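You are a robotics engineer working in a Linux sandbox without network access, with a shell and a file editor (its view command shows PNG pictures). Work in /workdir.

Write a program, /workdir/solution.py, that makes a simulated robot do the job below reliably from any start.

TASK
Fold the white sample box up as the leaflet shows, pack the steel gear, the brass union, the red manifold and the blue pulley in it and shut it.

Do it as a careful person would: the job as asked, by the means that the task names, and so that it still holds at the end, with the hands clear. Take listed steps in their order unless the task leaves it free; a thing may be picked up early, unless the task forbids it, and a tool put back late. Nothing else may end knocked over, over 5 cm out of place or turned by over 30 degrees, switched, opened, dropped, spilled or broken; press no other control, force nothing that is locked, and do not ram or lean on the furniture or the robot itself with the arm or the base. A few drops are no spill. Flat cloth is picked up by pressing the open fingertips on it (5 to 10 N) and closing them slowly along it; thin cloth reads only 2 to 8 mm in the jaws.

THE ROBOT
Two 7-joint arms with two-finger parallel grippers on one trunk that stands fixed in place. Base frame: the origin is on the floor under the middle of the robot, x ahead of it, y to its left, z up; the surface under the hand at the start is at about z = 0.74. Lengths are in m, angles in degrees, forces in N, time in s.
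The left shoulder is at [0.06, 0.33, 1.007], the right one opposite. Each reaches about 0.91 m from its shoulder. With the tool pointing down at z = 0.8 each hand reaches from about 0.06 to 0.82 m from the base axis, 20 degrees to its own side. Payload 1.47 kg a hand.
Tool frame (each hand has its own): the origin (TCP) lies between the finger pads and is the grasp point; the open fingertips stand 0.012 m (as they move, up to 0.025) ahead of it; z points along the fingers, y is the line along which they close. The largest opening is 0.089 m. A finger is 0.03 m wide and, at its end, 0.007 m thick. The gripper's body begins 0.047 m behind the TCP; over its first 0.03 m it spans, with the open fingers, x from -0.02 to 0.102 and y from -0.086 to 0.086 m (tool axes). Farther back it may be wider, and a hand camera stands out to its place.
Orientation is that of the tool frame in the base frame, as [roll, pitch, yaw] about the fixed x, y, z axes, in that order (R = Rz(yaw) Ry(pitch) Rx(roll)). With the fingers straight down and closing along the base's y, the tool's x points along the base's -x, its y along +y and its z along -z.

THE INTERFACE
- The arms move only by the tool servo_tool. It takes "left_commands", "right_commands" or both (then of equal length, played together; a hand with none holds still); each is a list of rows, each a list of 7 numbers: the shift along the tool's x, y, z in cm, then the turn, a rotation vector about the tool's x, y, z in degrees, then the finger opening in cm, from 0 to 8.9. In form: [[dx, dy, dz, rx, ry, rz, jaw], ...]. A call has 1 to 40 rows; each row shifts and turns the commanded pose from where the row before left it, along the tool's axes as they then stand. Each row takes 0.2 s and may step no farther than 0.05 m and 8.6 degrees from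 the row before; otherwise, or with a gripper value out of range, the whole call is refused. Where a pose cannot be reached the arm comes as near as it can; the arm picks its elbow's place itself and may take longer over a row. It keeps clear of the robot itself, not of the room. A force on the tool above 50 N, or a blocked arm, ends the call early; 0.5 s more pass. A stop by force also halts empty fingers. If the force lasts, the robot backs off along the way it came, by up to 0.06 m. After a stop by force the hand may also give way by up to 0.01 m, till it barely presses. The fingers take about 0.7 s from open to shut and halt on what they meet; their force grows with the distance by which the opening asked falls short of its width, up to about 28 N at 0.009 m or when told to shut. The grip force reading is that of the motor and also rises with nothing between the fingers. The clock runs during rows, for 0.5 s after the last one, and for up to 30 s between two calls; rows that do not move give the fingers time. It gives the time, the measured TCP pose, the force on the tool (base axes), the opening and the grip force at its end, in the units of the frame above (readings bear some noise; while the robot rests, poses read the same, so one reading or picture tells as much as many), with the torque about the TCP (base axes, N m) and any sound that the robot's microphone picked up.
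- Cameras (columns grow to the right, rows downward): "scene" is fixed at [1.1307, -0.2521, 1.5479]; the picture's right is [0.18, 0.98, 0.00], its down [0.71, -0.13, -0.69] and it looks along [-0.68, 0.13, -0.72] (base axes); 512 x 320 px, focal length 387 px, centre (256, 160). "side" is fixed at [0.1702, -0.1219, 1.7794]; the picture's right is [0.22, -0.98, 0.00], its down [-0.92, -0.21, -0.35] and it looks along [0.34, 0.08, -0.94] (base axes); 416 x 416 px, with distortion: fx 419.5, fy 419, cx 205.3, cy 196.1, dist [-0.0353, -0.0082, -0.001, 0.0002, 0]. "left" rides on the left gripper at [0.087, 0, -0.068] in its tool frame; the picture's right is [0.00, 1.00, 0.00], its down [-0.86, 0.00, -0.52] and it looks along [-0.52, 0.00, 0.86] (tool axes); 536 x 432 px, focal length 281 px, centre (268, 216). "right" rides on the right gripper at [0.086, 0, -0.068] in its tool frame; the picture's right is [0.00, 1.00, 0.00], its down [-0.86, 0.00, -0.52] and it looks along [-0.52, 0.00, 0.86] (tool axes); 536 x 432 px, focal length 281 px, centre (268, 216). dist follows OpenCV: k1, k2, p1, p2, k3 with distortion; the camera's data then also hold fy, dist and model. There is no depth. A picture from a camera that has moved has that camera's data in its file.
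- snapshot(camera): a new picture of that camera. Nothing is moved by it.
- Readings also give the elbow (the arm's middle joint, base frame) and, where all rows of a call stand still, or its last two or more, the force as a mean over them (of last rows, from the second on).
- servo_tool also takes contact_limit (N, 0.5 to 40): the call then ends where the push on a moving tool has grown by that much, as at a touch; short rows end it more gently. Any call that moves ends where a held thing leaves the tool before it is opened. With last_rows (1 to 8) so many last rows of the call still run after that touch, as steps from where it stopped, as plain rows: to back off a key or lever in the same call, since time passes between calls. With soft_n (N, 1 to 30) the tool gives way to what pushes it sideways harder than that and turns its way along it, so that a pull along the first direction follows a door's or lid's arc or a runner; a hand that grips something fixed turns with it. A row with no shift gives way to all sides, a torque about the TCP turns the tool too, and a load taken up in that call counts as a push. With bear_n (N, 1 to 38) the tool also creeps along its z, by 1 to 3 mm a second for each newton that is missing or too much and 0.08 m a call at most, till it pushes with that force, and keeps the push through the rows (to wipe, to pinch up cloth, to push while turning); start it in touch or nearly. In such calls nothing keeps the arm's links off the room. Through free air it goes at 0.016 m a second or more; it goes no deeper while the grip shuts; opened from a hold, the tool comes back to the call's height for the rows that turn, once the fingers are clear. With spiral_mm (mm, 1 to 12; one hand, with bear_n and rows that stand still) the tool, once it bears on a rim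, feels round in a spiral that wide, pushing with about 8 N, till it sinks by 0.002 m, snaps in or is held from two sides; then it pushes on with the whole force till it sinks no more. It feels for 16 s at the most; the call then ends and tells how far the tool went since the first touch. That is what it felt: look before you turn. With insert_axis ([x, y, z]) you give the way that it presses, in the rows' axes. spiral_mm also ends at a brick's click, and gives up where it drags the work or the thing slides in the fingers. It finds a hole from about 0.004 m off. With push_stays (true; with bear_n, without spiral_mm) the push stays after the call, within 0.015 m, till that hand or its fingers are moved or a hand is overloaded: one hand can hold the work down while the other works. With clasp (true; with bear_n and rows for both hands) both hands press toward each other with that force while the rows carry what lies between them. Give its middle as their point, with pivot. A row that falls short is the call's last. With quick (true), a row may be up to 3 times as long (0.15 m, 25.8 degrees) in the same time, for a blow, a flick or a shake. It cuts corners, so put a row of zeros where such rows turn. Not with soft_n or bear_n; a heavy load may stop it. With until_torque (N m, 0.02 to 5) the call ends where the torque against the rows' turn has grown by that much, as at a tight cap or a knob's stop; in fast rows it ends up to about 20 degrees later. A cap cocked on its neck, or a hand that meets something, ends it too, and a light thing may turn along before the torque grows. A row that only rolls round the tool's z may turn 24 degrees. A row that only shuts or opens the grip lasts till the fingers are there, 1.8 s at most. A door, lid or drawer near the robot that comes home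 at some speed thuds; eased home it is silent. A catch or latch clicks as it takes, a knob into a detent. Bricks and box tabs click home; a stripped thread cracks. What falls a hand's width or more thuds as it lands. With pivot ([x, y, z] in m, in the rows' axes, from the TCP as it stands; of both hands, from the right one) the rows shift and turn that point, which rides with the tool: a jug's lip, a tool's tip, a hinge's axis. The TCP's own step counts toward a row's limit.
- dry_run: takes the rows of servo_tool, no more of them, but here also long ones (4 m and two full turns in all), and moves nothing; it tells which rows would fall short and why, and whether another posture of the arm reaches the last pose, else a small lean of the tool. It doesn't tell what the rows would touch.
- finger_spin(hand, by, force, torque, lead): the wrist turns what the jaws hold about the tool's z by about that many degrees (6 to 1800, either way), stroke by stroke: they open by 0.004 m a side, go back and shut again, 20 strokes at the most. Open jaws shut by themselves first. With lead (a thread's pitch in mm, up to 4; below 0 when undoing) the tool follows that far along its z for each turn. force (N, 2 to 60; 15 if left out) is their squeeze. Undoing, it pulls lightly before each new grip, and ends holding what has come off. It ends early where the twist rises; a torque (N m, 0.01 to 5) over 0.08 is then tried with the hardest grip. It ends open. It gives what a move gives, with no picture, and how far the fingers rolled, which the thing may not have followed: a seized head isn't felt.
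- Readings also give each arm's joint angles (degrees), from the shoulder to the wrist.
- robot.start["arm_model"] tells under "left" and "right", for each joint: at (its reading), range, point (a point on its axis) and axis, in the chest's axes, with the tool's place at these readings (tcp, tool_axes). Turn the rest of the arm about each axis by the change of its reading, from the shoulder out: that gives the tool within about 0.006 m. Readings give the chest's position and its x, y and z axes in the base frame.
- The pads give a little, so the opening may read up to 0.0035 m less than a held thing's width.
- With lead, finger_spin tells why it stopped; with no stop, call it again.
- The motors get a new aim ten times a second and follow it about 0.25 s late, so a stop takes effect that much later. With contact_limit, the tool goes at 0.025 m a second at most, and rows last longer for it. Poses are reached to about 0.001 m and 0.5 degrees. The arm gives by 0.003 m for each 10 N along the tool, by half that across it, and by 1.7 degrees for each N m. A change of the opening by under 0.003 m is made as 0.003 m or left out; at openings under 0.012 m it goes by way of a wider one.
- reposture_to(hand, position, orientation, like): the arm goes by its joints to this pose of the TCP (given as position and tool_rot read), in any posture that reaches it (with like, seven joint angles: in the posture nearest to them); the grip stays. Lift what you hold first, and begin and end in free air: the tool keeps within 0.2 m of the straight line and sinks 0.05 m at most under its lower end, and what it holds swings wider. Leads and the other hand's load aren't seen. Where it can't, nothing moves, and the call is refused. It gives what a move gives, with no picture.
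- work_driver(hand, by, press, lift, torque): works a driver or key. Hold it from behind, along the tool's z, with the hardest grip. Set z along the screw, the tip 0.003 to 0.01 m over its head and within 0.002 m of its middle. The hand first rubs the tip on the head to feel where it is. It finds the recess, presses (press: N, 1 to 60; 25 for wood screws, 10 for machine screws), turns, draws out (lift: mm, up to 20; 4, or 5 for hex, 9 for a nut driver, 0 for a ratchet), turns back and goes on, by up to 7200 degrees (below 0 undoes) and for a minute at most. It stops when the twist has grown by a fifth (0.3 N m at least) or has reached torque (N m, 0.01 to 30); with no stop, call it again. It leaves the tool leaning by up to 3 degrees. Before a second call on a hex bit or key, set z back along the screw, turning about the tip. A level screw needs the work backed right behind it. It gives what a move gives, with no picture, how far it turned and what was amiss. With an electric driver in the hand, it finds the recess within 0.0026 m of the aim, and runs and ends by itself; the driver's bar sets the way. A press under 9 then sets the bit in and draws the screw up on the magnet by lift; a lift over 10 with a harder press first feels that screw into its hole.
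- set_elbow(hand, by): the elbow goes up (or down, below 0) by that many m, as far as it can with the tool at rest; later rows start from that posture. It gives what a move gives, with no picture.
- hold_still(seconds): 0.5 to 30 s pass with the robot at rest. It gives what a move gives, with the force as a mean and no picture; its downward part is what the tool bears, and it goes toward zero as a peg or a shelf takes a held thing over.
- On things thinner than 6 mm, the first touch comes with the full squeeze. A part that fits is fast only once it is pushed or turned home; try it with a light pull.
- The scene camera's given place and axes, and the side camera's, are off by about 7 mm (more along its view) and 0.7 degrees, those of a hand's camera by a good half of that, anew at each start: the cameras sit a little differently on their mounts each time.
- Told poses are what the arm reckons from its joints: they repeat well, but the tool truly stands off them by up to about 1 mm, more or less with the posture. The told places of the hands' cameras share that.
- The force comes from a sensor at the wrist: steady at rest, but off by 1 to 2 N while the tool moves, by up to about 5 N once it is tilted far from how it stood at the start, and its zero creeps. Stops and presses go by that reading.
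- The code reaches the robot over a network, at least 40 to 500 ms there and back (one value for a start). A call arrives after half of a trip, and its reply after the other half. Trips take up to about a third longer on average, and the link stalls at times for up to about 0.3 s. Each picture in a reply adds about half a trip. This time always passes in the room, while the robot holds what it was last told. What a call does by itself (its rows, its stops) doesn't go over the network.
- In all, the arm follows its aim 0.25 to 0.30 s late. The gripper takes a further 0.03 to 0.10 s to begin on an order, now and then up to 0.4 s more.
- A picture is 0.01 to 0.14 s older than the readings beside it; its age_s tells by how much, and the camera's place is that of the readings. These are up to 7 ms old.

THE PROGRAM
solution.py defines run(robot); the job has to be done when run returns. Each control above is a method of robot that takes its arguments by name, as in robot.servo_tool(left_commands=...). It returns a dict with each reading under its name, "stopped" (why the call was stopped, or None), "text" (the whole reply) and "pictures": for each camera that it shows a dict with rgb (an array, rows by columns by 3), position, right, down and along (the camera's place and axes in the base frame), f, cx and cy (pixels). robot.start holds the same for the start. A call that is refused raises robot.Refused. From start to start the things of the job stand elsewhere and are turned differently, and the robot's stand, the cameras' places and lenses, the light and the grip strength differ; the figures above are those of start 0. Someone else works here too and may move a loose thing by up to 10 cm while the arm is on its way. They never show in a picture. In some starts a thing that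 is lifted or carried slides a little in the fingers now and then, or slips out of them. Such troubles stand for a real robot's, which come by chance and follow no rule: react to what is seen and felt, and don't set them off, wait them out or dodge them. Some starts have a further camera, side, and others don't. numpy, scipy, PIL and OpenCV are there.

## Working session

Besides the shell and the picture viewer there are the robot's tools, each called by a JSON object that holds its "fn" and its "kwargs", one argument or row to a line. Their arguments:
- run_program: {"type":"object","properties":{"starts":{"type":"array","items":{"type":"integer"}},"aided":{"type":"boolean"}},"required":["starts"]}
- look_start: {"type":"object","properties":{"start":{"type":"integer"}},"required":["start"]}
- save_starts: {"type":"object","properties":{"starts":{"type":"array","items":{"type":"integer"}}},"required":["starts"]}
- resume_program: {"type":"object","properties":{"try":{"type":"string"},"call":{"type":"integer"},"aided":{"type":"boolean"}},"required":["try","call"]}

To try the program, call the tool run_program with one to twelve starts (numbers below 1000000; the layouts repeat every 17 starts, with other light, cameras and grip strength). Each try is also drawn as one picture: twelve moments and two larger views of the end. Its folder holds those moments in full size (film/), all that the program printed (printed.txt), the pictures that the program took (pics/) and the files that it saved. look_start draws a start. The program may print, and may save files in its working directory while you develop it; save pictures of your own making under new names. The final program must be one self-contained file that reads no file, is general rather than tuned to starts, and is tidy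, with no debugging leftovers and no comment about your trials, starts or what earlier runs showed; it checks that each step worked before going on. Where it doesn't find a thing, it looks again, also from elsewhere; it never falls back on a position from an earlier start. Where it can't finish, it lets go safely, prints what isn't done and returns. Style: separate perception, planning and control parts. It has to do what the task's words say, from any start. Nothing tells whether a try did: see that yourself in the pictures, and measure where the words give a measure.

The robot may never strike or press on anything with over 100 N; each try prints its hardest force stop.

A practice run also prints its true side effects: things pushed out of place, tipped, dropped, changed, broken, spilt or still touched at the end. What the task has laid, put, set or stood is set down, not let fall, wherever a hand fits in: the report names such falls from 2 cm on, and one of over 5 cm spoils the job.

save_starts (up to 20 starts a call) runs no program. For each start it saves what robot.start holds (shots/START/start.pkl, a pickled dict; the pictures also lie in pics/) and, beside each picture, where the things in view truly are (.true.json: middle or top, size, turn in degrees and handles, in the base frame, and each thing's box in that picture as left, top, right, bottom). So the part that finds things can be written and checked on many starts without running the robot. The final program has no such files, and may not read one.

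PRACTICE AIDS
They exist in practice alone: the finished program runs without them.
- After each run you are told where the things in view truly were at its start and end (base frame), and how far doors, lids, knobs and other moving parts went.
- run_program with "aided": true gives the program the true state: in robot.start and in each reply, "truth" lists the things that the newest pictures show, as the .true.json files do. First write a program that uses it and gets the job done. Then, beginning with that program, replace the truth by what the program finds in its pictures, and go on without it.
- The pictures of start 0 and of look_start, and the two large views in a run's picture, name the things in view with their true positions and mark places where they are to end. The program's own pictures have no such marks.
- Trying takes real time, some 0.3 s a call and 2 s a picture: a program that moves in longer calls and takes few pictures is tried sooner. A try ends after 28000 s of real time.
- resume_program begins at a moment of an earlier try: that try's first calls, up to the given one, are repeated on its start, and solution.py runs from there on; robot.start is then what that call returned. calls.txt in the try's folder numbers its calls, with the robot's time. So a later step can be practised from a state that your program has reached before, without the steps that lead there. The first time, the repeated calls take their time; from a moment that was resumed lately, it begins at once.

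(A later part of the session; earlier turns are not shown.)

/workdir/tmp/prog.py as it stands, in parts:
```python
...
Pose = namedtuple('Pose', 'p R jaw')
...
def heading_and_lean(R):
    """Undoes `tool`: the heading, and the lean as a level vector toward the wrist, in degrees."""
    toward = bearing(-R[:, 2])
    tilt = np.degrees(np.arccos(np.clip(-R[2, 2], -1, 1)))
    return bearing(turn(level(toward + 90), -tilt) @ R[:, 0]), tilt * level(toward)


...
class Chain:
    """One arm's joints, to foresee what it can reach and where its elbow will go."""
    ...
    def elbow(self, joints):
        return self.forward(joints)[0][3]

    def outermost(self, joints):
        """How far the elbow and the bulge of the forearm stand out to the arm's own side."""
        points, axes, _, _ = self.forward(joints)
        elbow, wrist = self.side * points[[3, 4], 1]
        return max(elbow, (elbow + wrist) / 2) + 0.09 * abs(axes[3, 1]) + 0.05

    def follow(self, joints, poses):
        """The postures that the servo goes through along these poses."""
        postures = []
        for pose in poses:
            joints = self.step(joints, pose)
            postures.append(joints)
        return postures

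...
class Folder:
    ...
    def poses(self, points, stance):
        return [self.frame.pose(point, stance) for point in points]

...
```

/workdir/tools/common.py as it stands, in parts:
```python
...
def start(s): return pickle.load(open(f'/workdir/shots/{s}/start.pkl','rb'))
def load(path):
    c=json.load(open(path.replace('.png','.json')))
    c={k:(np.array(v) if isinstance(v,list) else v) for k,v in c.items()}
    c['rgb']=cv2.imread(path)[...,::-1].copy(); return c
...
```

{"fn": "run_program", "kwargs": {
  "starts": [17,19,30,25],
  "aided": true
}}

```text
start 17: the program ran to its end; ended at 837 s after 427 calls; force stops 0; side effects: none; picture: runs/048_start17/film.png
truly, at the start (base frame, m): white sample box middle [0.447, 0.0, 0.741], turned -10.0 degrees; steel gear middle [0.616, -0.354, 0.748], turned -10.0 degrees; white sample box inside top [0.447, 0.002, 0.743], turned -10.0 degrees; brass union middle [0.467, -0.336, 0.751], turned -12.0 degrees; red manifold middle [0.684, -0.426, 0.749], turned 4.0 degrees; blue pulley middle [0.608, -0.245, 0.749], turned -15.0 degrees; white sample box left side middle [0.331, 0.02, 0.741], turned to 0.0 degrees (shut 90.0, open 0.0); white sample box left back ear middle [0.352, 0.14, 0.741], turned to 0.0 degrees (shut 90.0, open 0.0); white sample box back wall middle [0.467, 0.121, 0.741], turned to -0.0 degrees (shut 90.0, open 0.0); white sample box inner wall middle [0.416, -0.177, 0.741], turned to -0.0 degrees (shut 90.0, open 0.0); white sample box left front ear middle [0.311, -0.1, 0.741], turned to -0.0 degrees (shut 90.0, open 0.0); white sample box front wall middle [0.426, -0.12, 0.741], turned to -0.0 degrees (shut 90.0, open 0.0); white sample box right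 side middle [0.562, -0.02, 0.741], turned to 0.0 degrees (shut 90.0, open 0.0); white sample box wall top middle [0.421, -0.149, 0.741], turned to -0.0 degrees (shut 90.0, open 0.0); white sample box right back ear middle [0.583, 0.1, 0.741], turned to 0.0 degrees (shut 90.0, open 0.0); white sample box left lid wing middle [0.382, 0.258, 0.741], turned to 0.0 degrees (shut 90.0, open 0.0)
truly, at the end (base frame, m): white sample box middle [0.471, 0.037, 0.741], turned -2.0 degrees; steel gear middle [0.507, 0.07, 0.751], turned -12.0 degrees; white sample box inside top [0.471, 0.039, 0.743], turned -2.0 degrees; brass union middle [0.434, 0.002, 0.754], turned -2.0 degrees; red manifold middle [0.503, 0.001, 0.752], turned -1.0 degrees; blue pulley middle [0.435, 0.07, 0.752], turned -31.0 degrees; white sample box wall top middle [0.468, -0.056, 0.793], turned to 81.3 degrees (shut 90.0, open 0.0); white sample box front wall middle [0.468, -0.059, 0.767], turned to 89.5 degrees (shut 90.0, open 0.0); white sample box inner wall middle [0.468, -0.052, 0.768], turned to 97.8 degrees (shut 90.0, open 0.0); white sample box lid flap middle [0.468, -0.048, 0.765], turned to 85.4 degrees (shut 90.0, open 0.0); white sample box left front ear middle [0.406, -0.054, 0.767], turned to 89.6 degrees (shut 90.0, open 0.0); white sample box right front ear middle [0.53, -0.058, 0.767], turned to 89.6 degrees (shut 90.0, open 0.0); white sample box lid middle [0.471, 0.044, 0.789], turned to 94.4 degrees (shut 90.0, open 0.0); white sample box left lid wing middle [0.386, 0.044, 0.769], turned to 95.9 degrees (shut 90.0, open 0.0); white sample box right lid wing middle [0.556, 0.039, 0.769], turned to 95.6 degrees (shut 90.0, open 0.0); white sample box left side middle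 [0.379, 0.04, 0.767], turned to 89.6 degrees (shut 90.0, open 0.0)
truly, parts that move: white sample box left side turns from 90 (shut) to 0 (open) degrees: 0 at the start, 0 to 157.6 on the way, 89.6 at the end; white sample box left back ear turns from 90 (shut) to 0 (open) degrees: 0 at the start, -68 to 160.5 on the way, 89.4 at the end; white sample box back wall turns from 90 (shut) to 0 (open) degrees: -0 at the start, -0 to 90.5 on the way, 87.7 at the end; white sample box inner wall turns from 90 (shut) to 0 (open) degrees: -0 at the start, -0 to 109.7 on the way, 97.8 at the end; white sample box left front ear turns from 90 (shut) to 0 (open) degrees: -0 at the start, -68.1 to 162.9 on the way, 89.6 at the end; white sample box front wall turns from 90 (shut) to 0 (open) degrees: -0 at the start, -0 to 90.5 on the way, 89.5 at the end; white sample box right side turns from 90 (shut) to 0 (open) degrees: 0 at the start, 0 to 158.3 on the way, 89.6 at the end; white sample box wall top turns from 90 (shut) to 0 (open) degrees: -0 at the start, -0 to 97.7 on the way, 81.3 at the end
INJECT no tucker
The box is folded, packed and shut.
t 836 calls 427 real 930 NS=90 NBE~89 BW~88 IW=98 NFE=90 FW=90 fS~90 WT=81 fBE~89 NW=96 F=85 L=94 fFE=90 fW=96

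start 19: the program ran to its end; ended at 990 s after 486 calls; force stops 0; side effects: none; picture: runs/048_start19/film.png
truly, at the start (base frame, m): white sample box middle [0.628, -0.023, 0.741], turned 11.0 degrees; steel gear middle [0.832, -0.216, 0.748], turned 59.0 degrees; white sample box inside top [0.628, -0.021, 0.743], turned 11.0 degrees; brass union middle [0.507, -0.219, 0.751], turned -157.0 degrees; red manifold middle [0.563, -0.315, 0.749], turned -76.0 degrees; blue pulley middle [0.715, -0.303, 0.749], turned -44.0 degrees; white sample box left back ear middle [0.491, 0.075, 0.741], turned to 0.0 degrees (shut 90.0, open 0.0); white sample box left side middle [0.513, -0.045, 0.741], turned to 0.0 degrees (shut 90.0, open 0.0); white sample box left front ear middle [0.536, -0.165, 0.741], turned to -0.0 degrees (shut 90.0, open 0.0); white sample box left lid wing middle [0.478, 0.196, 0.741], turned to 0.0 degrees (shut 90.0, open 0.0); white sample box back wall middle [0.606, 0.097, 0.741], turned to -0.0 degrees (shut 90.0, open 0.0); white sample box inner wall middle [0.661, -0.2, 0.741], turned to 0.0 degrees (shut 90.0, open 0.0); white sample box wall top middle [0.656, -0.172, 0.741], turned to -0.0 degrees (shut 90.0, open 0.0); white sample box front wall middle [0.651, -0.143, 0.741], turned to -0.0 degrees (shut 90.0, open 0.0); white sample box lid middle [0.584, 0.212, 0.741], turned to 0.0 degrees (shut 90.0, open 0.0)
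truly, at the end (base frame, m): white sample box middle [0.507, 0.001, 0.741], turned 1.0 degrees; steel gear middle [0.544, 0.035, 0.751], turned 59.0 degrees; white sample box inside top [0.507, 0.003, 0.743], turned 1.0 degrees; brass union middle [0.47, -0.036, 0.754], turned -179.0 degrees; red manifold middle [0.54, -0.036, 0.752], turned 0.0 degrees; blue pulley middle [0.474, 0.036, 0.752], turned -43.0 degrees; white sample box wall top middle [0.508, -0.093, 0.793], turned to 82.3 degrees (shut 90.0, open 0.0); white sample box front wall middle [0.508, -0.096, 0.767], turned to 89.5 degrees (shut 90.0, open 0.0); white sample box inner wall middle [0.508, -0.089, 0.768], turned to 96.8 degrees (shut 90.0, open 0.0); white sample box lid flap middle [0.508, -0.084, 0.765], turned to 85.4 degrees (shut 90.0, open 0.0); white sample box left front ear middle [0.446, -0.093, 0.767], turned to 89.6 degrees (shut 90.0, open 0.0); white sample box right front ear middle [0.57, -0.092, 0.767], turned to 89.6 degrees (shut 90.0, open 0.0); white sample box lid middle [0.507, 0.008, 0.789], turned to 94.4 degrees (shut 90.0, open 0.0); white sample box left lid wing middle [0.422, 0.004, 0.769], turned to 95.4 degrees (shut 90.0, open 0.0); white sample box left side middle [0.416, 0.0, 0.767], turned to 90.3 degrees (shut 90.0, open 0.0); white sample box right lid wing middle [0.593, 0.006, 0.769], turned to 93.9 degrees (shut 90.0, open 0.0)
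truly, parts that move: white sample box left back ear turns from 90 (shut) to 0 (open) degrees: 0 at the start, -68.4 to 161.1 on the way, 89.5 at the end; white sample box left side turns from 90 (shut) to 0 (open) degrees: 0 at the start, 0 to 157.7 on the way, 90.3 at the end; white sample box left front ear turns from 90 (shut) to 0 (open) degrees: -0 at the start, -68.4 to 169.7 on the way, 89.6 at the end; white sample box left lid wing turns from 90 (shut) to 0 (open) degrees: 0 at the start, 0 to 160.5 on the way, 95.4 at the end; white sample box back wall turns from 90 (shut) to 0 (open) degrees: -0 at the start, -0.1 to 90.5 on the way, 87.7 at the end; white sample box inner wall turns from 90 (shut) to 0 (open) degrees: 0 at the start, 0 to 108.7 on the way, 96.8 at the end; white sample box wall top turns from 90 (shut) to 0 (open) degrees: -0 at the start, -0 to 97.9 on the way, 82.3 at the end; white sample box front wall turns from 90 (shut) to 0 (open) degrees: -0 at the start, -0 to 90.5 on the way, 89.5 at the end
folding the far side: the pad slid off the edge of the far side
folding the far wing: the pad slid off the edge of the far wing
INJECT no tucker
The box is folded, packed and shut.
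t 989 calls 486 real 1048 NBE~90 NS=90 NFE=90 NW=95 BW~88 IW=97 WT=82 FW=90 L=94 F=85 fW=94 fFE=90 fS~90 fBE~82

start 30: the program ran to its end; ended at 977 s after 475 calls; force stops 0; side effects: none; picture: runs/048_start30/film.png
truly, at the start (base frame, m): white sample box middle [0.518, 0.129, 0.741], turned 15.0 degrees; steel gear middle [0.532, -0.147, 0.748], turned 149.0 degrees; white sample box inside top [0.518, 0.131, 0.743], turned 15.0 degrees; brass union middle [0.486, -0.221, 0.751], turned -26.0 degrees; red manifold middle [0.803, -0.149, 0.749], turned 103.0 degrees; blue pulley middle [0.527, -0.361, 0.749], turned -170.0 degrees; white sample box left side middle [0.405, 0.099, 0.741], turned to 0.0 degrees (shut 90.0, open 0.0); white sample box left back ear middle [0.374, 0.216, 0.741], turned to 0.0 degrees (shut 90.0, open 0.0); white sample box back wall middle [0.487, 0.247, 0.741], turned to 0.0 degrees (shut 90.0, open 0.0); white sample box left front ear middle [0.437, -0.02, 0.741], turned to -0.0 degrees (shut 90.0, open 0.0); white sample box front wall middle [0.55, 0.011, 0.741], turned to -0.0 degrees (shut 90.0, open 0.0); white sample box right side middle [0.632, 0.159, 0.741], turned to 0.0 degrees (shut 90.0, open 0.0); white sample box left lid wing middle [0.352, 0.336, 0.741], turned to 0.0 degrees (shut 90.0, open 0.0); white sample box right back ear middle [0.6, 0.277, 0.741], turned to 0.0 degrees (shut 90.0, open 0.0); white sample box lid middle [0.456, 0.36, 0.741], turned to 0.0 degrees (shut 90.0, open 0.0); white sample box wall top middle [0.558, -0.017, 0.741], turned to 0.0 degrees (shut 90.0, open 0.0)
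truly, at the end (base frame, m): white sample box middle [0.494, 0.106, 0.741], turned 1.0 degrees; steel gear middle [0.509, 0.095, 0.751], turned 134.0 degrees; brass union middle [0.456, 0.138, 0.754], turned 1.0 degrees; red manifold middle [0.458, 0.07, 0.752], turned -179.0 degrees; blue pulley middle [0.529, 0.14, 0.752], turned -171.0 degrees; white sample box wall top middle [0.496, 0.013, 0.793], turned to 80.8 degrees (shut 90.0, open 0.0); white sample box front wall middle [0.496, 0.009, 0.767], turned to 89.5 degrees (shut 90.0, open 0.0); white sample box inner wall middle [0.496, 0.016, 0.768], turned to 98.3 degrees (shut 90.0, open 0.0); white sample box lid flap middle [0.496, 0.021, 0.765], turned to 85.4 degrees (shut 90.0, open 0.0); white sample box left front ear middle [0.434, 0.011, 0.767], turned to 89.6 degrees (shut 90.0, open 0.0); white sample box right front ear middle [0.558, 0.014, 0.767], turned to 89.6 degrees (shut 90.0, open 0.0); white sample box lid middle [0.494, 0.113, 0.789], turned to 94.4 degrees (shut 90.0, open 0.0); white sample box left lid wing middle [0.408, 0.108, 0.769], turned to 94.8 degrees (shut 90.0, open 0.0); white sample box right lid wing middle [0.579, 0.113, 0.769], turned to 94.4 degrees (shut 90.0, open 0.0); white sample box left side middle [0.402, 0.104, 0.767], turned to 90.0 degrees (shut 90.0, open 0.0); white sample box right side middle [0.585, 0.108, 0.767], turned to 89.6 degrees (shut 90.0, open 0.0)
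truly, parts that move: white sample box left side turns from 90 (shut) to 0 (open) degrees: 0 at the start, 0 to 157.3 on the way, 90 at the end; white sample box left back ear turns from 90 (shut) to 0 (open) degrees: 0 at the start, -67 to 159 on the way, 89.5 at the end; white sample box back wall turns from 90 (shut) to 0 (open) degrees: 0 at the start, -0.1 to 90.5 on the way, 87.7 at the end; white sample box left front ear turns from 90 (shut) to 0 (open) degrees: -0 at the start, -67.1 to 162.5 on the way, 89.6 at the end; white sample box front wall turns from 90 (shut) to 0 (open) degrees: -0 at the start, -0 to 90.5 on the way, 89.5 at the end; white sample box right side turns from 90 (shut) to 0 (open) degrees: 0 at the start, 0 to 158.2 on the way, 89.6 at the end; white sample box left lid wing turns from 90 (shut) to 0 (open) degrees: 0 at the start, 0 to 159.3 on the way, 94.8 at the end; white sample box right back ear turns from 90 (shut) to 0 (open) degrees: 0 at the start, -69.9 to 159.8 on the way, 89.5 at the end
INJECT shove before pack
brass union: something is in the way where it should go
The box is folded, packed and shut.
t 976 calls 475 real 1014 NS=90 NBE~90 BW~88 NFE=90 FW=90 fS~90 NW=95 fBE~90 L=94 WT=81 fW=94 IW=98 F=85 fFE=90

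start 25: the program ran to its end; ended at 1132 s after 637 calls; force stops 0; side effects: sample pulley was dropped, not set down; pressed on wallx+ with the arm or base; blue pulley was let fall 7 cm into its place; picture: runs/048_start25/film.png
truly, at the start (base frame, m): white sample box middle [0.469, 0.109, 0.741], turned -6.0 degrees; steel gear middle [0.403, -0.376, 0.748], turned -107.0 degrees; white sample box inside top [0.469, 0.11, 0.743], turned -6.0 degrees; brass union middle [0.388, -0.163, 0.751], turned -96.0 degrees; red manifold middle [0.565, -0.138, 0.749], turned 96.0 degrees; blue pulley middle [0.338, -0.272, 0.749], turned -23.0 degrees; white sample box right side middle [0.586, 0.097, 0.741], turned to 0.0 degrees (shut 90.0, open 0.0); white sample box front wall middle [0.457, -0.013, 0.741], turned to -0.0 degrees (shut 90.0, open 0.0); white sample box wall top middle [0.454, -0.042, 0.741], turned to -0.0 degrees (shut 90.0, open 0.0); white sample box right front ear middle [0.573, -0.025, 0.741], turned to -0.0 degrees (shut 90.0, open 0.0); white sample box left side middle [0.352, 0.12, 0.741], turned to 0.0 degrees (shut 90.0, open 0.0); white sample box back wall middle [0.481, 0.23, 0.741], turned to -0.0 degrees (shut 90.0, open 0.0); white sample box inner wall middle [0.451, -0.07, 0.741], turned to 0.0 degrees (shut 90.0, open 0.0); white sample box right back ear middle [0.598, 0.218, 0.741], turned to 0.0 degrees (shut 90.0, open 0.0); white sample box left front ear middle [0.34, -0.001, 0.741], turned to -0.0 degrees (shut 90.0, open 0.0); leaflet middle [0.759, 0.2, 0.873], turned -105.0 degrees
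truly, at the end (base frame, m): white sample box middle [0.422, 0.076, 0.741], turned -6.0 degrees; steel gear middle [0.462, 0.105, 0.751], turned -98.0 degrees; white sample box inside top [0.422, 0.077, 0.743], turned -6.0 degrees; brass union middle [0.383, 0.044, 0.754], turned 174.0 degrees; red manifold middle [0.451, 0.035, 0.752], turned -6.0 degrees; blue pulley middle [0.372, 0.139, 0.752], turned -33.0 degrees; white sample box wall top middle [0.412, -0.017, 0.793], turned to 81.7 degrees (shut 90.0, open 0.0); white sample box front wall middle [0.412, -0.021, 0.767], turned to 89.5 degrees (shut 90.0, open 0.0); white sample box inner wall middle [0.412, -0.013, 0.768], turned to 97.4 degrees (shut 90.0, open 0.0); white sample box lid flap middle [0.413, -0.01, 0.765], turned to 88.2 degrees (shut 90.0, open 0.0); white sample box right front ear middle [0.474, -0.024, 0.767], turned to 89.6 degrees (shut 90.0, open 0.0); white sample box left front ear middle [0.35, -0.011, 0.767], turned to 89.6 degrees (shut 90.0, open 0.0); white sample box lid middle [0.422, 0.081, 0.789], turned to 92.1 degrees (shut 90.0, open 0.0); white sample box right lid wing middle [0.506, 0.069, 0.769], turned to 97.0 degrees (shut 90.0, open 0.0); white sample box left lid wing middle [0.338, 0.087, 0.769], turned to 97.2 degrees (shut 90.0, open 0.0); white sample box right side middle [0.513, 0.066, 0.767], turned to 89.4 degrees (shut 90.0, open 0.0)
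truly, parts that move: white sample box right side turns from 90 (shut) to 0 (open) degrees: 0 at the start, 0 to 158.3 on the way, 89.4 at the end; white sample box front wall turns from 90 (shut) to 0 (open) degrees: -0 at the start, -0 to 90.5 on the way, 89.5 at the end; white sample box wall top turns from 90 (shut) to 0 (open) degrees: -0 at the start, -0 to 97.7 on the way, 81.7 at the end; white sample box right front ear turns from 90 (shut) to 0 (open) degrees: -0 at the start, -70.4 to 163.2 on the way, 89.6 at the end; white sample box left side turns from 90 (shut) to 0 (open) degrees: 0 at the start, 0 to 157.7 on the way, 89.4 at the end; white sample box back wall turns from 90 (shut) to 0 (open) degrees: -0 at the start, -0 to 90.5 on the way, 90 at the end; white sample box inner wall turns from 90 (shut) to 0 (open) degrees: 0 at the start, 0 to 108.3 on the way, 97.4 at the end; white sample box right back ear turns from 90 (shut) to 0 (open) degrees: 0 at the start, -70.4 to 159.5 on the way, 89.6 at the end
was blocked (forearm on something outside); the commanded pose is now the measured one
on the way to look: stopped in row 2 (right hand): the arm was blocked (forearm on something outside); the commanded pose is now the measured one
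brass union: stopped in row 2 (right hand): the arm was blocked (forearm on something outside); the commanded pose is now the measured one
on the way to look: stopped in row 2 (right hand): the arm was blocked (forearm on something outside); the commanded pose is now the measured one
brass union: stopped in row 2 (right hand): the arm was blocked (forearm on something outside); the commanded pose is now the measured one
on the way to look: stopped in row 2 (right hand): the arm was blocked (forearm on something outside); the commanded pose is now the measured one
brass union: stopped in row 2 (right hand): the arm was blocked (forearm on something outside); the commanded pose is now the measured one
on the way to look: stopped in row 2 (right hand): the arm was blocked (forearm on something outside); the commanded pose is now the measured one
brass union: stopped in row 2 (right hand): the arm was blocked (forearm on something outside); the commanded pose is now the measured one
on the way to look: stopped in row 2 (right hand): the arm was blocked (forearm on something outside); the commanded pose is now the measured one
brass union: stopped in row 2 (right hand): the arm was blocked (forearm on something outside); the commanded pose is now the measured one
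on the way to look: stopped in row 2 (right hand): the arm was blocked (forearm on something outside); the commanded pose is now the measured one
brass union: stopped in row 2 (right hand): the arm was blocked (forearm on something outside); the commanded pose is now the measured one
on the way to look: stopped in row 2 (right hand): the arm was blocked (forearm on something outside); the commanded pose is now the measured one
brass union: stopped in row 2 (right hand): the arm was blocked (forearm on something outside); the commanded pose is now the measured one
on the way to look: stopped in row 2 (right hand): the arm was blocked (forearm on something outside); the commanded pose is now the measured one
packing the parts: the brass union does not get into the box
INJECT blue pulley (-0.025, 0.025)
blue pulley: injected slip
The box is folded, packed and shut.
t 1132 calls 637 real 1123 fS=89 FW=90 WT=82 fFE=90 NS~89 BW~90 IW=97 fBE~90 NFE=90 L=92 fW=97 NW=97 F=88 NBE~90
```

```bash
cd /workdir; grep -n "INJECT\|blocked\|## spot" runs/048_start25/log.txt | head -12 | cut -c1-220; n=$(grep -m1 blocked runs/048_start25/log.txt | cut -d' ' -f1); echo $n; awk -v a=$((n-40)) -v b=$((n+14)) '{ if ($1+0>0) n=$1+0; if (n>=a && n<=b) print }' runs/048_start25/log.txt | sed -E 's/ [a-zA-Z]+[~=]-?[0-9]+//g' | cut -c1-230
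```

```text
20:## spot [0.42 0.08 0.74] -5 edge 0.256 {'right': np.float32(-0.472), 'left': np.float32(0.76000005)}
417:367 717 travel<go_over  |r [24.5 -239.0 90.8] F[0.6 -0.5 -1.1] w50 o-24 s40 | 421 76 -6.0 fS=89 FW=90 WT=82 fFE=90 NS~90 BW~18 IW=97 fBE~83 NFE=90 L=-1 fW=97 NW=97 F=60 NBE~84 STOP stopped in row 15 (right hand): the
418:## brass union: stopped in row 15 (right hand): the arm was blocked (forearm on something outside); the commanded pose is now the measured one
433:380 735 travel<views_from  |r [21.5 -238.3 272.4] F[0.7 0.1 -0.7] w0 o-32 s20 | 421 76 -6.0 fS~89 FW=90 WT=82 fFE=90 NS~90 BW=18 IW=97 fBE=83 NFE~90 L=-1 fW=97 NW=97 F=60 NBE~84 STOP stopped in row 2 (right hand): th
434:## on the way to look: stopped in row 2 (right hand): the arm was blocked (forearm on something outside); the commanded pose is now the measured one
441:386 741 travel<go_over  |r [24.2 -245.4 257.0] F[0.2 -0.1 -1.0] w51 o-32 s21 | 421 76 -6.0 fS~89 FW=90 WT=82 fFE=90 NS~90 BW=18 IW=97 fBE~83 NFE=90 L=-1 fW=97 NW=97 F=60 NBE~84 STOP stopped in row 2 (right hand): the
442:## brass union: stopped in row 2 (right hand): the arm was blocked (forearm on something outside); the commanded pose is now the measured one
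454:395 752 travel<views_from  |r [18.9 -240.7 269.1] F[0.4 -0.4 -0.8] w0 o-26 s17 | 421 76 -6.0 fS~89 FW=90 WT=82 fFE=90 NS~90 BW=18 IW=97 fBE~83 NFE=90 L=-1 fW=97 NW=97 F=60 NBE~84 STOP stopped in row 2 (right hand): t
455:## on the way to look: stopped in row 2 (right hand): the arm was blocked (forearm on something outside); the commanded pose is now the measured one
462:401 758 travel<go_over  |r [20.7 -247.4 252.8] F[0.6 -0.1 -1.0] w51 o-32 s20 | 421 76 -6.0 fS~89 FW=90 WT=82 fFE=90 NS~90 BW=18 IW=97 fBE~83 NFE=90 L=-1 fW=97 NW=97 F=60 NBE~84 STOP stopped in row 2 (right hand): the
463:## brass union: stopped in row 2 (right hand): the arm was blocked (forearm on something outside); the commanded pose is now the measured one
474:410 768 travel<views_from  |r [19.5 -239.8 268.7] F[0.5 -0.4 -0.9] w0 o-26 s17 | 421 76 -6.0 fS~89 FW=90 WT=82 fFE=90 NS~90 BW=18 IW=97 fBE~83 NFE=90 L=-1 fW=97 NW=97 F=60 NBE~84 STOP stopped in row 2 (right hand): t
367
327 643 travel<hover  |l [1.3 350.5 99.8] F[-0.3 -0.2 -0.5] w30 o0 s51 |r [1.1 19.2 99.5] F[0.6 -0.1 -0.8] w0 o112 s58 | 421 75 -6.0 
328 snap left
329 snap right
   agreement 0.70
330 645 hold<lift_lid  |r [2.5 19.4 16.6] F[0.5 -0.1 -0.6] w0 o138 s57 | 421 75 -6.0 
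331 646 touch<hold_down  |r [2.2 17.7 4.3] F[0.6 -0.7 -0.1] w0 o141 s57 | 421 76 -6.0 STOP stopped in row 1 (right hand): the force on the tool changed by as much as was asked; the 
332 648 hold_down<hold  |r [2.1 17.8 3.1] F[0.5 5.0 31.3] w0 o137 s55 | 421 76 -6.0 
333 650 lift_lid<repeat  |l [1.4 329.3 73.1] F[-0.2 -0.1 -0.3] w30 o0 s47 H[1 5 32] | 421 76 -6.0 
334 651 lift_lid<repeat  |l [0.9 328.4 72.3] F[0.2 -2.6 -0.3] w3 o0 s46 H[0 5 31] | 421 76 -6.0 
335 657 lift_lid<repeat  |l [-0.3 183.2 228.7] F[0.2 -5.3 -13.7] w4 o0 s57 H[0 5 32] | 421 76 -6.0 
336 662 lift_lid<repeat  |l [0.2 294.5 142.0] F[-1.6 -3.8 -2.7] w3 o0 s42 H[1 5 31] | 421 76 -6.0 
337 664 lift_lid<repeat  |l [1.2 290.8 212.7] F[-0.2 -0.4 -0.6] w40 o0 s50 H[1 6 30] | 421 76 -6.0 
338 666 let_go<lift_lid  |r [2.2 18.0 101.9] F[0.3 -0.2 -0.8] w0 o111 s58 | 421 76 -6.0 
339 671 travel<views_from  |l [1.5 322.7 217.5] F[-0.6 -0.4 -0.5] w0 o0 s52 |r [0.5 -144.5 217.5] F[0.2 -0.4 -1.0] w0 o42 s44 | 421 76 -6.0 
340 snap left
341 snap right
   agreement 0.80
   agreement 0.86
## look 422 75 -6.0 err 0.5 -1.4 -0.0 FW 90/90 WT 90/82 IW 90/97 BW 18/~18 L -1/-1 F 54/60 fS 90/89 fW 97/97 fBE 79/~83 fFE 90/90 NS 90/~90 NW 97/97 NBE 82/~84 NFE 90/90
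342 673 swing_elbow<travel  |r [0.4 -144.5 217.5] F[0.4 -0.4 -0.9] w0 o45 s44 | 421 76 -6.0 
343 674 swing_elbow<travel  |r [0.4 -144.9 217.8] F[0.5 -0.2 -1.0] w0 o63 s48 | 421 76 -6.0 
344 676 swing_elbow<travel  |r [0.6 -144.6 217.6] F[0.4 -0.2 -0.9] w0 o98 s56 | 421 76 -6.0 
345 677 swing_elbow<travel  |r [0.2 -144.0 217.5] F[0.4 -0.4 -0.8] w0 o169 s61 | 421 76 -6.0 
346 678 swing_elbow<travel  |r [0.8 -144.3 217.8] F[0.3 -0.6 -0.6] w0 o254 s63 | 421 76 -6.0 
347 682 travel<go_over  |r [29.7 -454.0 94.5] F[0.4 -0.1 -0.9] w73 o56 s31 | 421 76 -6.0 
348 snap right
## parts gear [0.7, -0.4] 0 fit 0.91; union [0.3, 0.2] 3 fit 0.79; manifold [0.0, 2.0] 0 fit 0.93; pulley [-0.6, -0.9] 0 fit 0.93;
349 684 swing_elbow<travel  |r [29.6 -454.2 94.6] F[0.3 -0.2 -0.9] w73 o33 s30 | 421 76 -6.0 
350 685 swing_elbow<travel  |r [29.8 -453.9 94.5] F[0.5 -0.1 -0.7] w73 o11 s30 | 421 76 -6.0 
351 686 swing_elbow<travel  |r [29.8 -453.5 94.8] F[0.2 0.5 -0.9] w73 o-5 s30 | 421 76 -6.0 
352 687 travel<pick_up  |r [30.7 -451.4 66.3] F[0.3 -0.1 -0.5] w73 o-8 s28 | 421 76 -6.0 
353 688 swing_elbow<<genexpr>  |r [30.2 -451.5 65.9] F[0.2 -0.3 -0.9] w73 o3 s28 | 421 76 -6.0 
354 690 swing_elbow<<genexpr>  |r [30.3 -451.7 66.3] F[0.3 -0.2 -0.9] w73 o20 s28 | 421 76 -6.0 
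355 691 travel<pick_up  |r [29.9 -451.2 37.3] F[0.3 -0.4 -0.8] w73 o1 s27 | 421 76 -6.0 
356 snap right
   bare 0.04 coloured 0.85 steel gear
357 692 swing_elbow<<genexpr>  |r [29.9 -451.2 37.4] F[0.3 -0.4 -0.8] w73 o4 s27 | 421 76 -6.0 
358 693 swing_elbow<<genexpr>  |r [29.9 -451.4 37.7] F[0.3 -0.3 -0.7] w73 o30 s28 | 421 76 -6.0 
359 695 pick_up<carry  |r [29.6 -451.3 9.3] F[0.4 0.0 -0.8] w73 o16 s27 | 421 76 -6.0 
360 697 grip<pick_up  |r [29.6 -451.7 3.9] F[0.7 -0.6 -0.8] w47 o16 s27 | 421 76 -6.0 
361 698 swing_elbow<<genexpr>  |r [29.6 -451.6 3.8] F[-0.1 -0.5 -0.6] w47 o37 s28 | 421 76 -6.0 
362 699 pick_up<carry  |r [29.8 -451.6 37.5] F[0.4 -0.2 -2.7] w47 o44 s28 | 421 76 -6.0 
363 706 travel<lower_at  |r [36.8 31.6 74.6] F[0.5 -0.3 -2.6] w47 o278 s51 | 421 76 -6.0 
364 710 touch<lower_at  |r [37.5 31.8 6.6] F[0.5 -0.5 -2.5] w47 o303 s47 | 421 76 -6.0 STOP stopped in row 2 (right hand): the force on the tool changed by as much as was asked; the 
365 711 grip<release  |r [36.9 32.0 8.1] F[0.4 -0.4 -1.0] w56 o303 s47 | 421 76 -6.0 
366 712 set_down<set_down  |r [36.6 31.9 93.2] F[0.3 -0.1 -1.0] w56 o276 s54 | 421 76 -6.0 
367 717 travel<go_over  |r [24.5 -239.0 90.8] F[0.6 -0.5 -1.1] w50 o-24 s40 | 421 76 -6.0 STOP stopped in row 15 (right hand): the arm was blocked (forearm on something outside); the co
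## brass union: stopped in row 15 (right hand): the arm was blocked (forearm on something outside); the commanded pose is now the measured one
368 718 grip<release  |r [24.4 -239.1 92.5] F[0.5 -0.5 -1.0] w60 o-24 s40 | 421 76 -6.0 
369 719 swing_elbow<<genexpr>  |r [24.4 -239.1 92.5] F[0.4 -0.3 -0.6] w60 o-15 s39 | 421 76 -6.0 
370 720 swing_elbow<<genexpr>  |r [24.2 -238.7 92.6] F[0.3 -0.3 -0.9] w60 o7 s39 | 421 76 -6.0 
371 721 swing_elbow<<genexpr>  |r [24.6 -239.3 92.3] F[0.4 -0.1 -1.0] w60 o16 s30 | 421 76 -6.0 
372 722 withdraw<withdraw  |r [24.8 -239.2 130.5] F[0.5 -0.1 -0.9] w60 o-7 s31 | 421 76 -6.0 
373 729 travel<views_from  |l [0.8 320.6 217.7] F[-0.5 -0.3 -0.4] w0 o0 s52 |r [-0.0 -143.7 216.9] F[0.4 -0.2 -0.8] w0 o19 s27 | 421 76 -6.0 
374 snap left
375 snap right
   agreement 0.91
## look 421 74 -6.0 err 0.3 -1.6 0.0 FW 90/90 WT 90/82 IW 90/97 BW 18/~18 L -1/-1 F 54/60 fS 90/89 fW 97/97 fBE 79/~83 fFE 90/90 NS 90/~90 NW 98/97 NBE 82/~84 NFE 90/90
376 731 swing_elbow<travel  |r [0.1 -143.8 216.9] F[0.3 -0.4 -0.8] w0 o26 s15 | 421 76 -6.0 
377 732 swing_elbow<<genexpr>  |r [0.1 -143.7 216.9] F[0.3 -0.4 -0.9] w0 o26 s15 | 421 76 -6.0 
378 733 travel<views_from  |r [10.9 -198.5 249.0] F[0.2 -0.3 -0.9] w0 o-20 s25 | 421 76 -6.0 
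379 734 swing_elbow<<genexpr>  |r [12.7 -198.2 249.1] F[0.5 -0.1 -0.9] w0 o-6 s14 | 421 76 -6.0 
380 735 travel<views_from  |r [21.5 -238.3 272.4] F[0.7 0.1 -0.7] w0 o-32 s20 | 421 76 -6.0 STOP stopped in row 2 (right hand): the arm was blocked (forearm on something outside); the com
## on the way to look: stopped in row 2 (right hand): the arm was blocked (forearm on something outside); the commanded pose is now the measured one
381 snap right
## parts gear [-1.2, -1.3] 0 fit 0.91; manifold [1.8, -2.8] -0 fit 0.92; pulley [-0.6, -0.9] 0 fit 0.93; union [0.7, -2.9] -0 fit 0.81;
```

View /workdir/runs/048_start25/film.png

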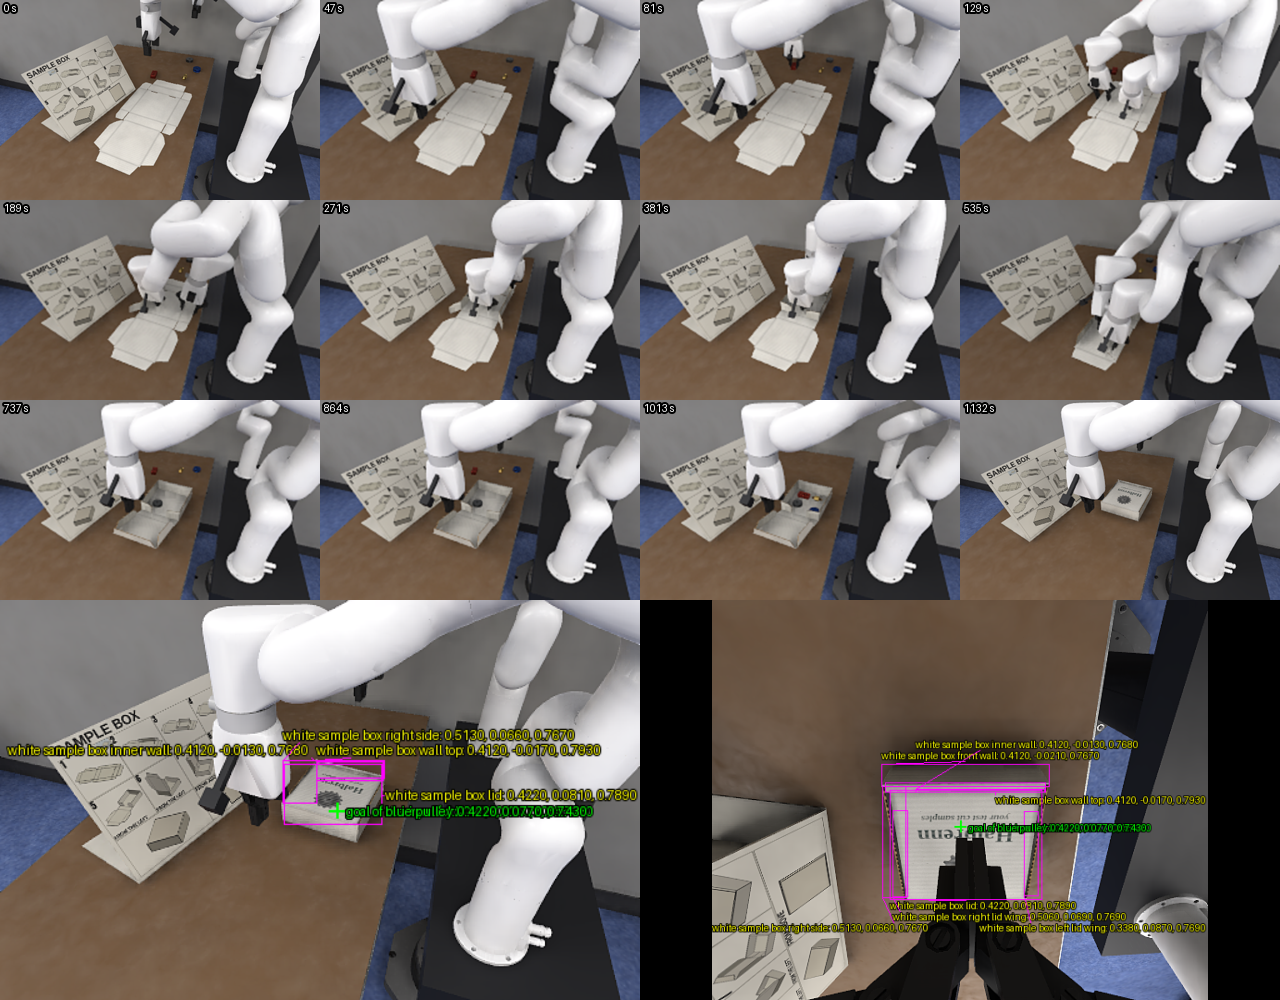

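```bash
cd /workdir; cat tools/py; cat > tmp/a1.py <<'EOF'
import pickle,sys
exec(open('/workdir/tmp/prog.py').read())
st=pickle.load(open('/workdir/shots/8/start.pkl','rb')) if __import__('os').path.exists('/workdir/shots/8/start.pkl') else None
d=pickle.load(open('/workdir/runs/048_start25/dev.pkl','rb'))
c=Chain('right',st['arm_model']['right'],np.array(st['chest position']))
q=d['q']; bound=0.477
for i,(n,w,s,k) in enumerate(q):
    if 340<n<392 and 'right_commands' in k:
        p,rot,jw,j=q[i-1][2]['right']; R=Rotation.from_euler('xyz',rot,degrees=True).as_matrix(); p=np.array(p); poses=[]
        for r in k['right_commands']:
            p=p+R@np.array(r[:3])/100; R=R@Rotation.from_rotvec(r[3:6],degrees=True).as_matrix(); poses.append(Pose(p,R,0))
        P=c.follow(np.array(j),poses)
        print(n,w,len(poses),'from',np.round(j),'pred',np.round(P[-1]),'real',np.round(s['right'][3]),'o pred %.0f real %.0f'%(1000*(bound-c.outermost(P[-1])),1000*(bound-c.outermost(np.array(s['right'][3])))))
        if n in (367,378,380):
            for pp,x in zip(poses,P): print('     ',np.round(pp.p,3),round(heading_and_lean(pp.R)[0]),np.round(x),'%.0f'%(1000*(bound-c.outermost(x))),'elbow',np.round(c.elbow(x),3))
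            print('  real elbow',np.round(c.elbow(np.array(s['right'][3])),3),s['right'][0],heading_and_lean(Rotation.from_euler('xyz',s['right'][1],degrees=True).as_matrix())[0])
EOF
tools/py tmp/a1.py; grep -n "" runs/048_start25/calls.txt | sed -n 360,372p | cut -c1-200
```

```text
#!/bin/bash
PYTHONPATH=$PYTHONPATH:/workdir/tools exec python3 "$@"
347 travel 16 from [-58. -53.  71. 118.  49.  87.  94.] pred [-65. -23.  58. 150.  27.  46. -14.] real [-64. -23.  57. 150.  27.  46. -14.] o pred 57 real 56
352 travel 2 from [-15. -13.   7. 151.   2.  42.   5.] pred [-15.  -9.   8. 153.   2.  36.   6.] real [-14.  -8.   7. 153.   2.  36.   6.] o pred -6 real -8
355 travel 3 from [-53. -12.  47. 152.  15.  37.  -4.] pred [-57.  -5.  50. 154.   8.  30.   1.] real [-56.  -5.  50. 154.   8.  30.   2.] o pred 1 real 1
359 pick_up 1 from [-80. -12.  76. 153.  23.  31.  -9.] pred [-93.  -4.  88. 155.  13.  23.  -2.] real [-113.   -8.  109.  154.   19.   25.   -6.] o pred 4 real 16
360 grip 1 from [-113.   -8.  109.  154.   19.   25.   -6.] pred [-113.   -8.  109.  154.   18.   25.   -6.] real [-113.   -8.  109.  154.   19.   25.   -6.] o pred 16 real 16
362 pick_up 2 from [-106.  -14.  104.  153.   30.   27.  -15.] pred [-78. -14.  74. 153.  27.  34. -12.] real [-81. -16.  77. 153.  28.  34. -14.] o pred 37 real 44
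363 travel 33 from [-81. -16.  77. 153.  28.  34. -14.] pred [-90. -46. 124.  94.  42.  63.  28.] real [-90. -46. 124.  94.  42.  63.  28.] o pred 276 real 278
364 touch 2 from [-90. -46. 124.  94.  42.  63.  28.] pred [-92. -52. 129.  96.  48.  56.  25.] real [-92. -53. 128.  95.  48.  57.  25.] o pred 303 real 303
365 grip 1 from [-92. -53. 128.  95.  48.  57.  25.] pred [-92. -53. 128.  95.  48.  57.  25.] real [-92. -53. 128.  95.  48.  57.  25.] o pred 303 real 303
366 set_down 3 from [-92. -53. 128.  95.  48.  57.  25.] pred [-89. -45. 122.  94.  42.  65.  29.] real [-88. -46. 121.  93.  42.  66.  28.] o pred 274 real 276
367 travel 19 from [-88. -46. 121.  93.  42.  66.  28.] pred [-41. -13.  57. 145.  16.  43. -84.] real [-82.  12. 107. 141. -18.  43. -33.] o pred 69 real -24
      [0.441 0.104 0.855] -6 [-84. -44. 120.  97.  42.  64.  29.] 272 elbow [ 0.083 -0.104  1.199]
      [0.421 0.104 0.855] -6 [-80. -42. 119. 101.  41.  63.  30.] 267 elbow [ 0.069 -0.109  1.207]
      [0.421 0.078 0.855] 1 [-79. -39. 118. 106.  40.  60.  21.] 252 elbow [ 0.067 -0.122  1.22 ]
      [0.421 0.053 0.855] 8 [-78. -35. 117. 111.  37.  57.  13.] 236 elbow [ 0.066 -0.136  1.233]
      [0.421 0.028 0.855] 16 [-77. -32. 116. 116.  35.  55.   5.] 218 elbow [ 0.067 -0.151  1.245]
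      [0.421 0.002 0.854] 23 [-76. -28. 114. 120.  32.  53.  -3.] 198 elbow [ 0.069 -0.168  1.256]
      [ 0.421 -0.023  0.854] 30 [-75. -24. 112. 124.  29.  50. -11.] 177 elbow [ 0.071 -0.185  1.267]
      [ 0.421 -0.049  0.854] 37 [-74. -20. 110. 128.  25.  48. -18.] 154 elbow [ 0.075 -0.205  1.277]
      [ 0.421 -0.074  0.854] 45 [-72. -15. 106. 132.  21.  46. -25.] 128 elbow [ 0.08  -0.227  1.286]
      [ 0.421 -0.099  0.854] 52 [-69. -10. 102. 135.  15.  44. -30.] 100 elbow [ 0.086 -0.253  1.293]
      [ 0.421 -0.125  0.854] 59 [-64.  -4.  94. 138.   7.  42. -34.] 65 elbow [ 0.096 -0.284  1.299]
      [ 0.421 -0.15   0.854] 66 [-45.   6.  72. 140.  -9.  41. -33.] 19 elbow [ 0.128 -0.328  1.297]
      [ 0.421 -0.176  0.854] 73 [-61. -11.  84. 143.  14.  40. -61.] 85 elbow [ 0.081 -0.261  1.296]
      [ 0.421 -0.201  0.854] 81 [-39. -14.  60. 144.  20.  43. -76.] 77 elbow [ 0.054 -0.267  1.298]
      [ 0.421 -0.227  0.854] 88 [-40. -14.  56. 146.  17.  44. -85.] 73 elbow [ 0.056 -0.27   1.298]
      [ 0.424 -0.227  0.854] 88 [-41. -13.  57. 145.  16.  43. -84.] 69 elbow [ 0.061 -0.273  1.299]
      [ 0.424 -0.227  0.854] 88 [-41. -13.  57. 145.  16.  43. -84.] 69 elbow [ 0.061 -0.273  1.299]
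      [ 0.424 -0.227  0.854] 88 [-41. -13.  57. 145.  16.  43. -84.] 69 elbow [ 0.061 -0.273  1.299]
      [ 0.424 -0.227  0.854] 88 [-41. -13.  57. 145.  16.  43. -84.] 69 elbow [ 0.061 -0.273  1.299]
  real elbow [ 0.116 -0.371  1.296] [0.4202, -0.1642, 0.8535] 71.39965093264325
368 grip 1 from [-82.  12. 107. 141. -18.  43. -33.] pred [-83.  13. 107. 141. -18.  43. -33.] real [-82.  12. 107. 141. -18.  43. -33.] o pred -24 real -24
372 withdraw 3 from [-120.    5.  145.  142.   -4.   41.  -43.] pred [-120.   10.  145.  140.   -8.   49.  -40.] real [-119.   10.  144.  139.   -8.   49.  -40.] o pred -7 real -7
373 travel 30 from [-119.   10.  144.  139.   -8.   49.  -40.] pred [-124.    8.  162.  122.   -3.   65.  135.] real [-109.    8.  148.  122.   -5.   65.  137.] o pred 27 real 19
378 travel 2 from [-122.    8.  160.  122.   -3.   65.  135.] pred [-125.   15.  158.  123.   -6.   70.  131.] real [-116.   16.  150.  123.   -8.   70.  133.] o pred -11 real -20
      [ 0.409 -0.095  0.997] -96 [-124.   11.  159.  123.   -4.   67.  133.] 6 elbow [ 0.07  -0.348  1.304]
      [ 0.412 -0.123  1.014] -96 [-125.   15.  158.  123.   -6.   70.  131.] -11 elbow [ 0.061 -0.363  1.303]
  real elbow [ 0.068 -0.373  1.301] [0.4111, -0.1226, 1.0134] -95.79982546685326
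380 travel 2 from [-129.   14.  161.  123.   -5.   70.  130.] pred [-131.   19.  158.  122.   -7.   76.  125.] real [-126.   18.  154.  122.   -8.   75.  128.] o pred -33 real -32
      [ 0.416 -0.151  1.03 ] -96 [-130.   17.  160.  123.   -6.   73.  128.] -21 elbow [ 0.05  -0.37   1.302]
      [ 0.419 -0.179  1.046] -96 [-131.   19.  158.  122.   -7.   76.  125.] -33 elbow [ 0.042 -0.38   1.3  ]
  real elbow [ 0.051 -0.382  1.3  ] [0.4175, -0.1633, 1.0368] -95.79991273349309
384 travel 2 from [-131.   18.  159.  122.   -6.   74.  126.] pred [-130.   18.  158.  123.   -7.   73.  119.] real [-129.   18.  157.  123.   -7.   73.  120.] o pred -27 real -28
386 travel 2 from [-132.   18.  160.  123.   -6.   73.  119.] pred [-130.   18.  157.  126.   -7.   71.  105.] real [-127.   18.  154.  125.   -8.   72.  110.] o pred -29 real -32
387 grip 1 from [-127.   18.  154.  125.   -8.   72.  110.] pred [-127.   18.  154.  125.   -8.   72.  110.] real [-127.   18.  154.  125.   -8.   72.  110.] o pred -32 real -32
388 travel 9 from [-127.   18.  154.  125.   -8.   72.  110.] pred [-123.    8.  161.  122.   -3.   65.  135.] real [-112.    8.  151.  123.   -5.   65.  137.] o pred 26 real 20
360:360 696.7 s servo_tool
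361:361 697.8 s reposture_to
362:362 699.0 s servo_tool
363:363 706.2 s servo_tool
364:364 710.0 s servo_tool
365:365 711.0 s servo_tool
366:366 712.4 s servo_tool
367:367 716.7 s servo_tool
368:368 717.8 s servo_tool
369:369 718.8 s reposture_to
370:370 720.0 s reposture_to
371:371 721.2 s reposture_to
372:372 722.5 s servo_tool
```

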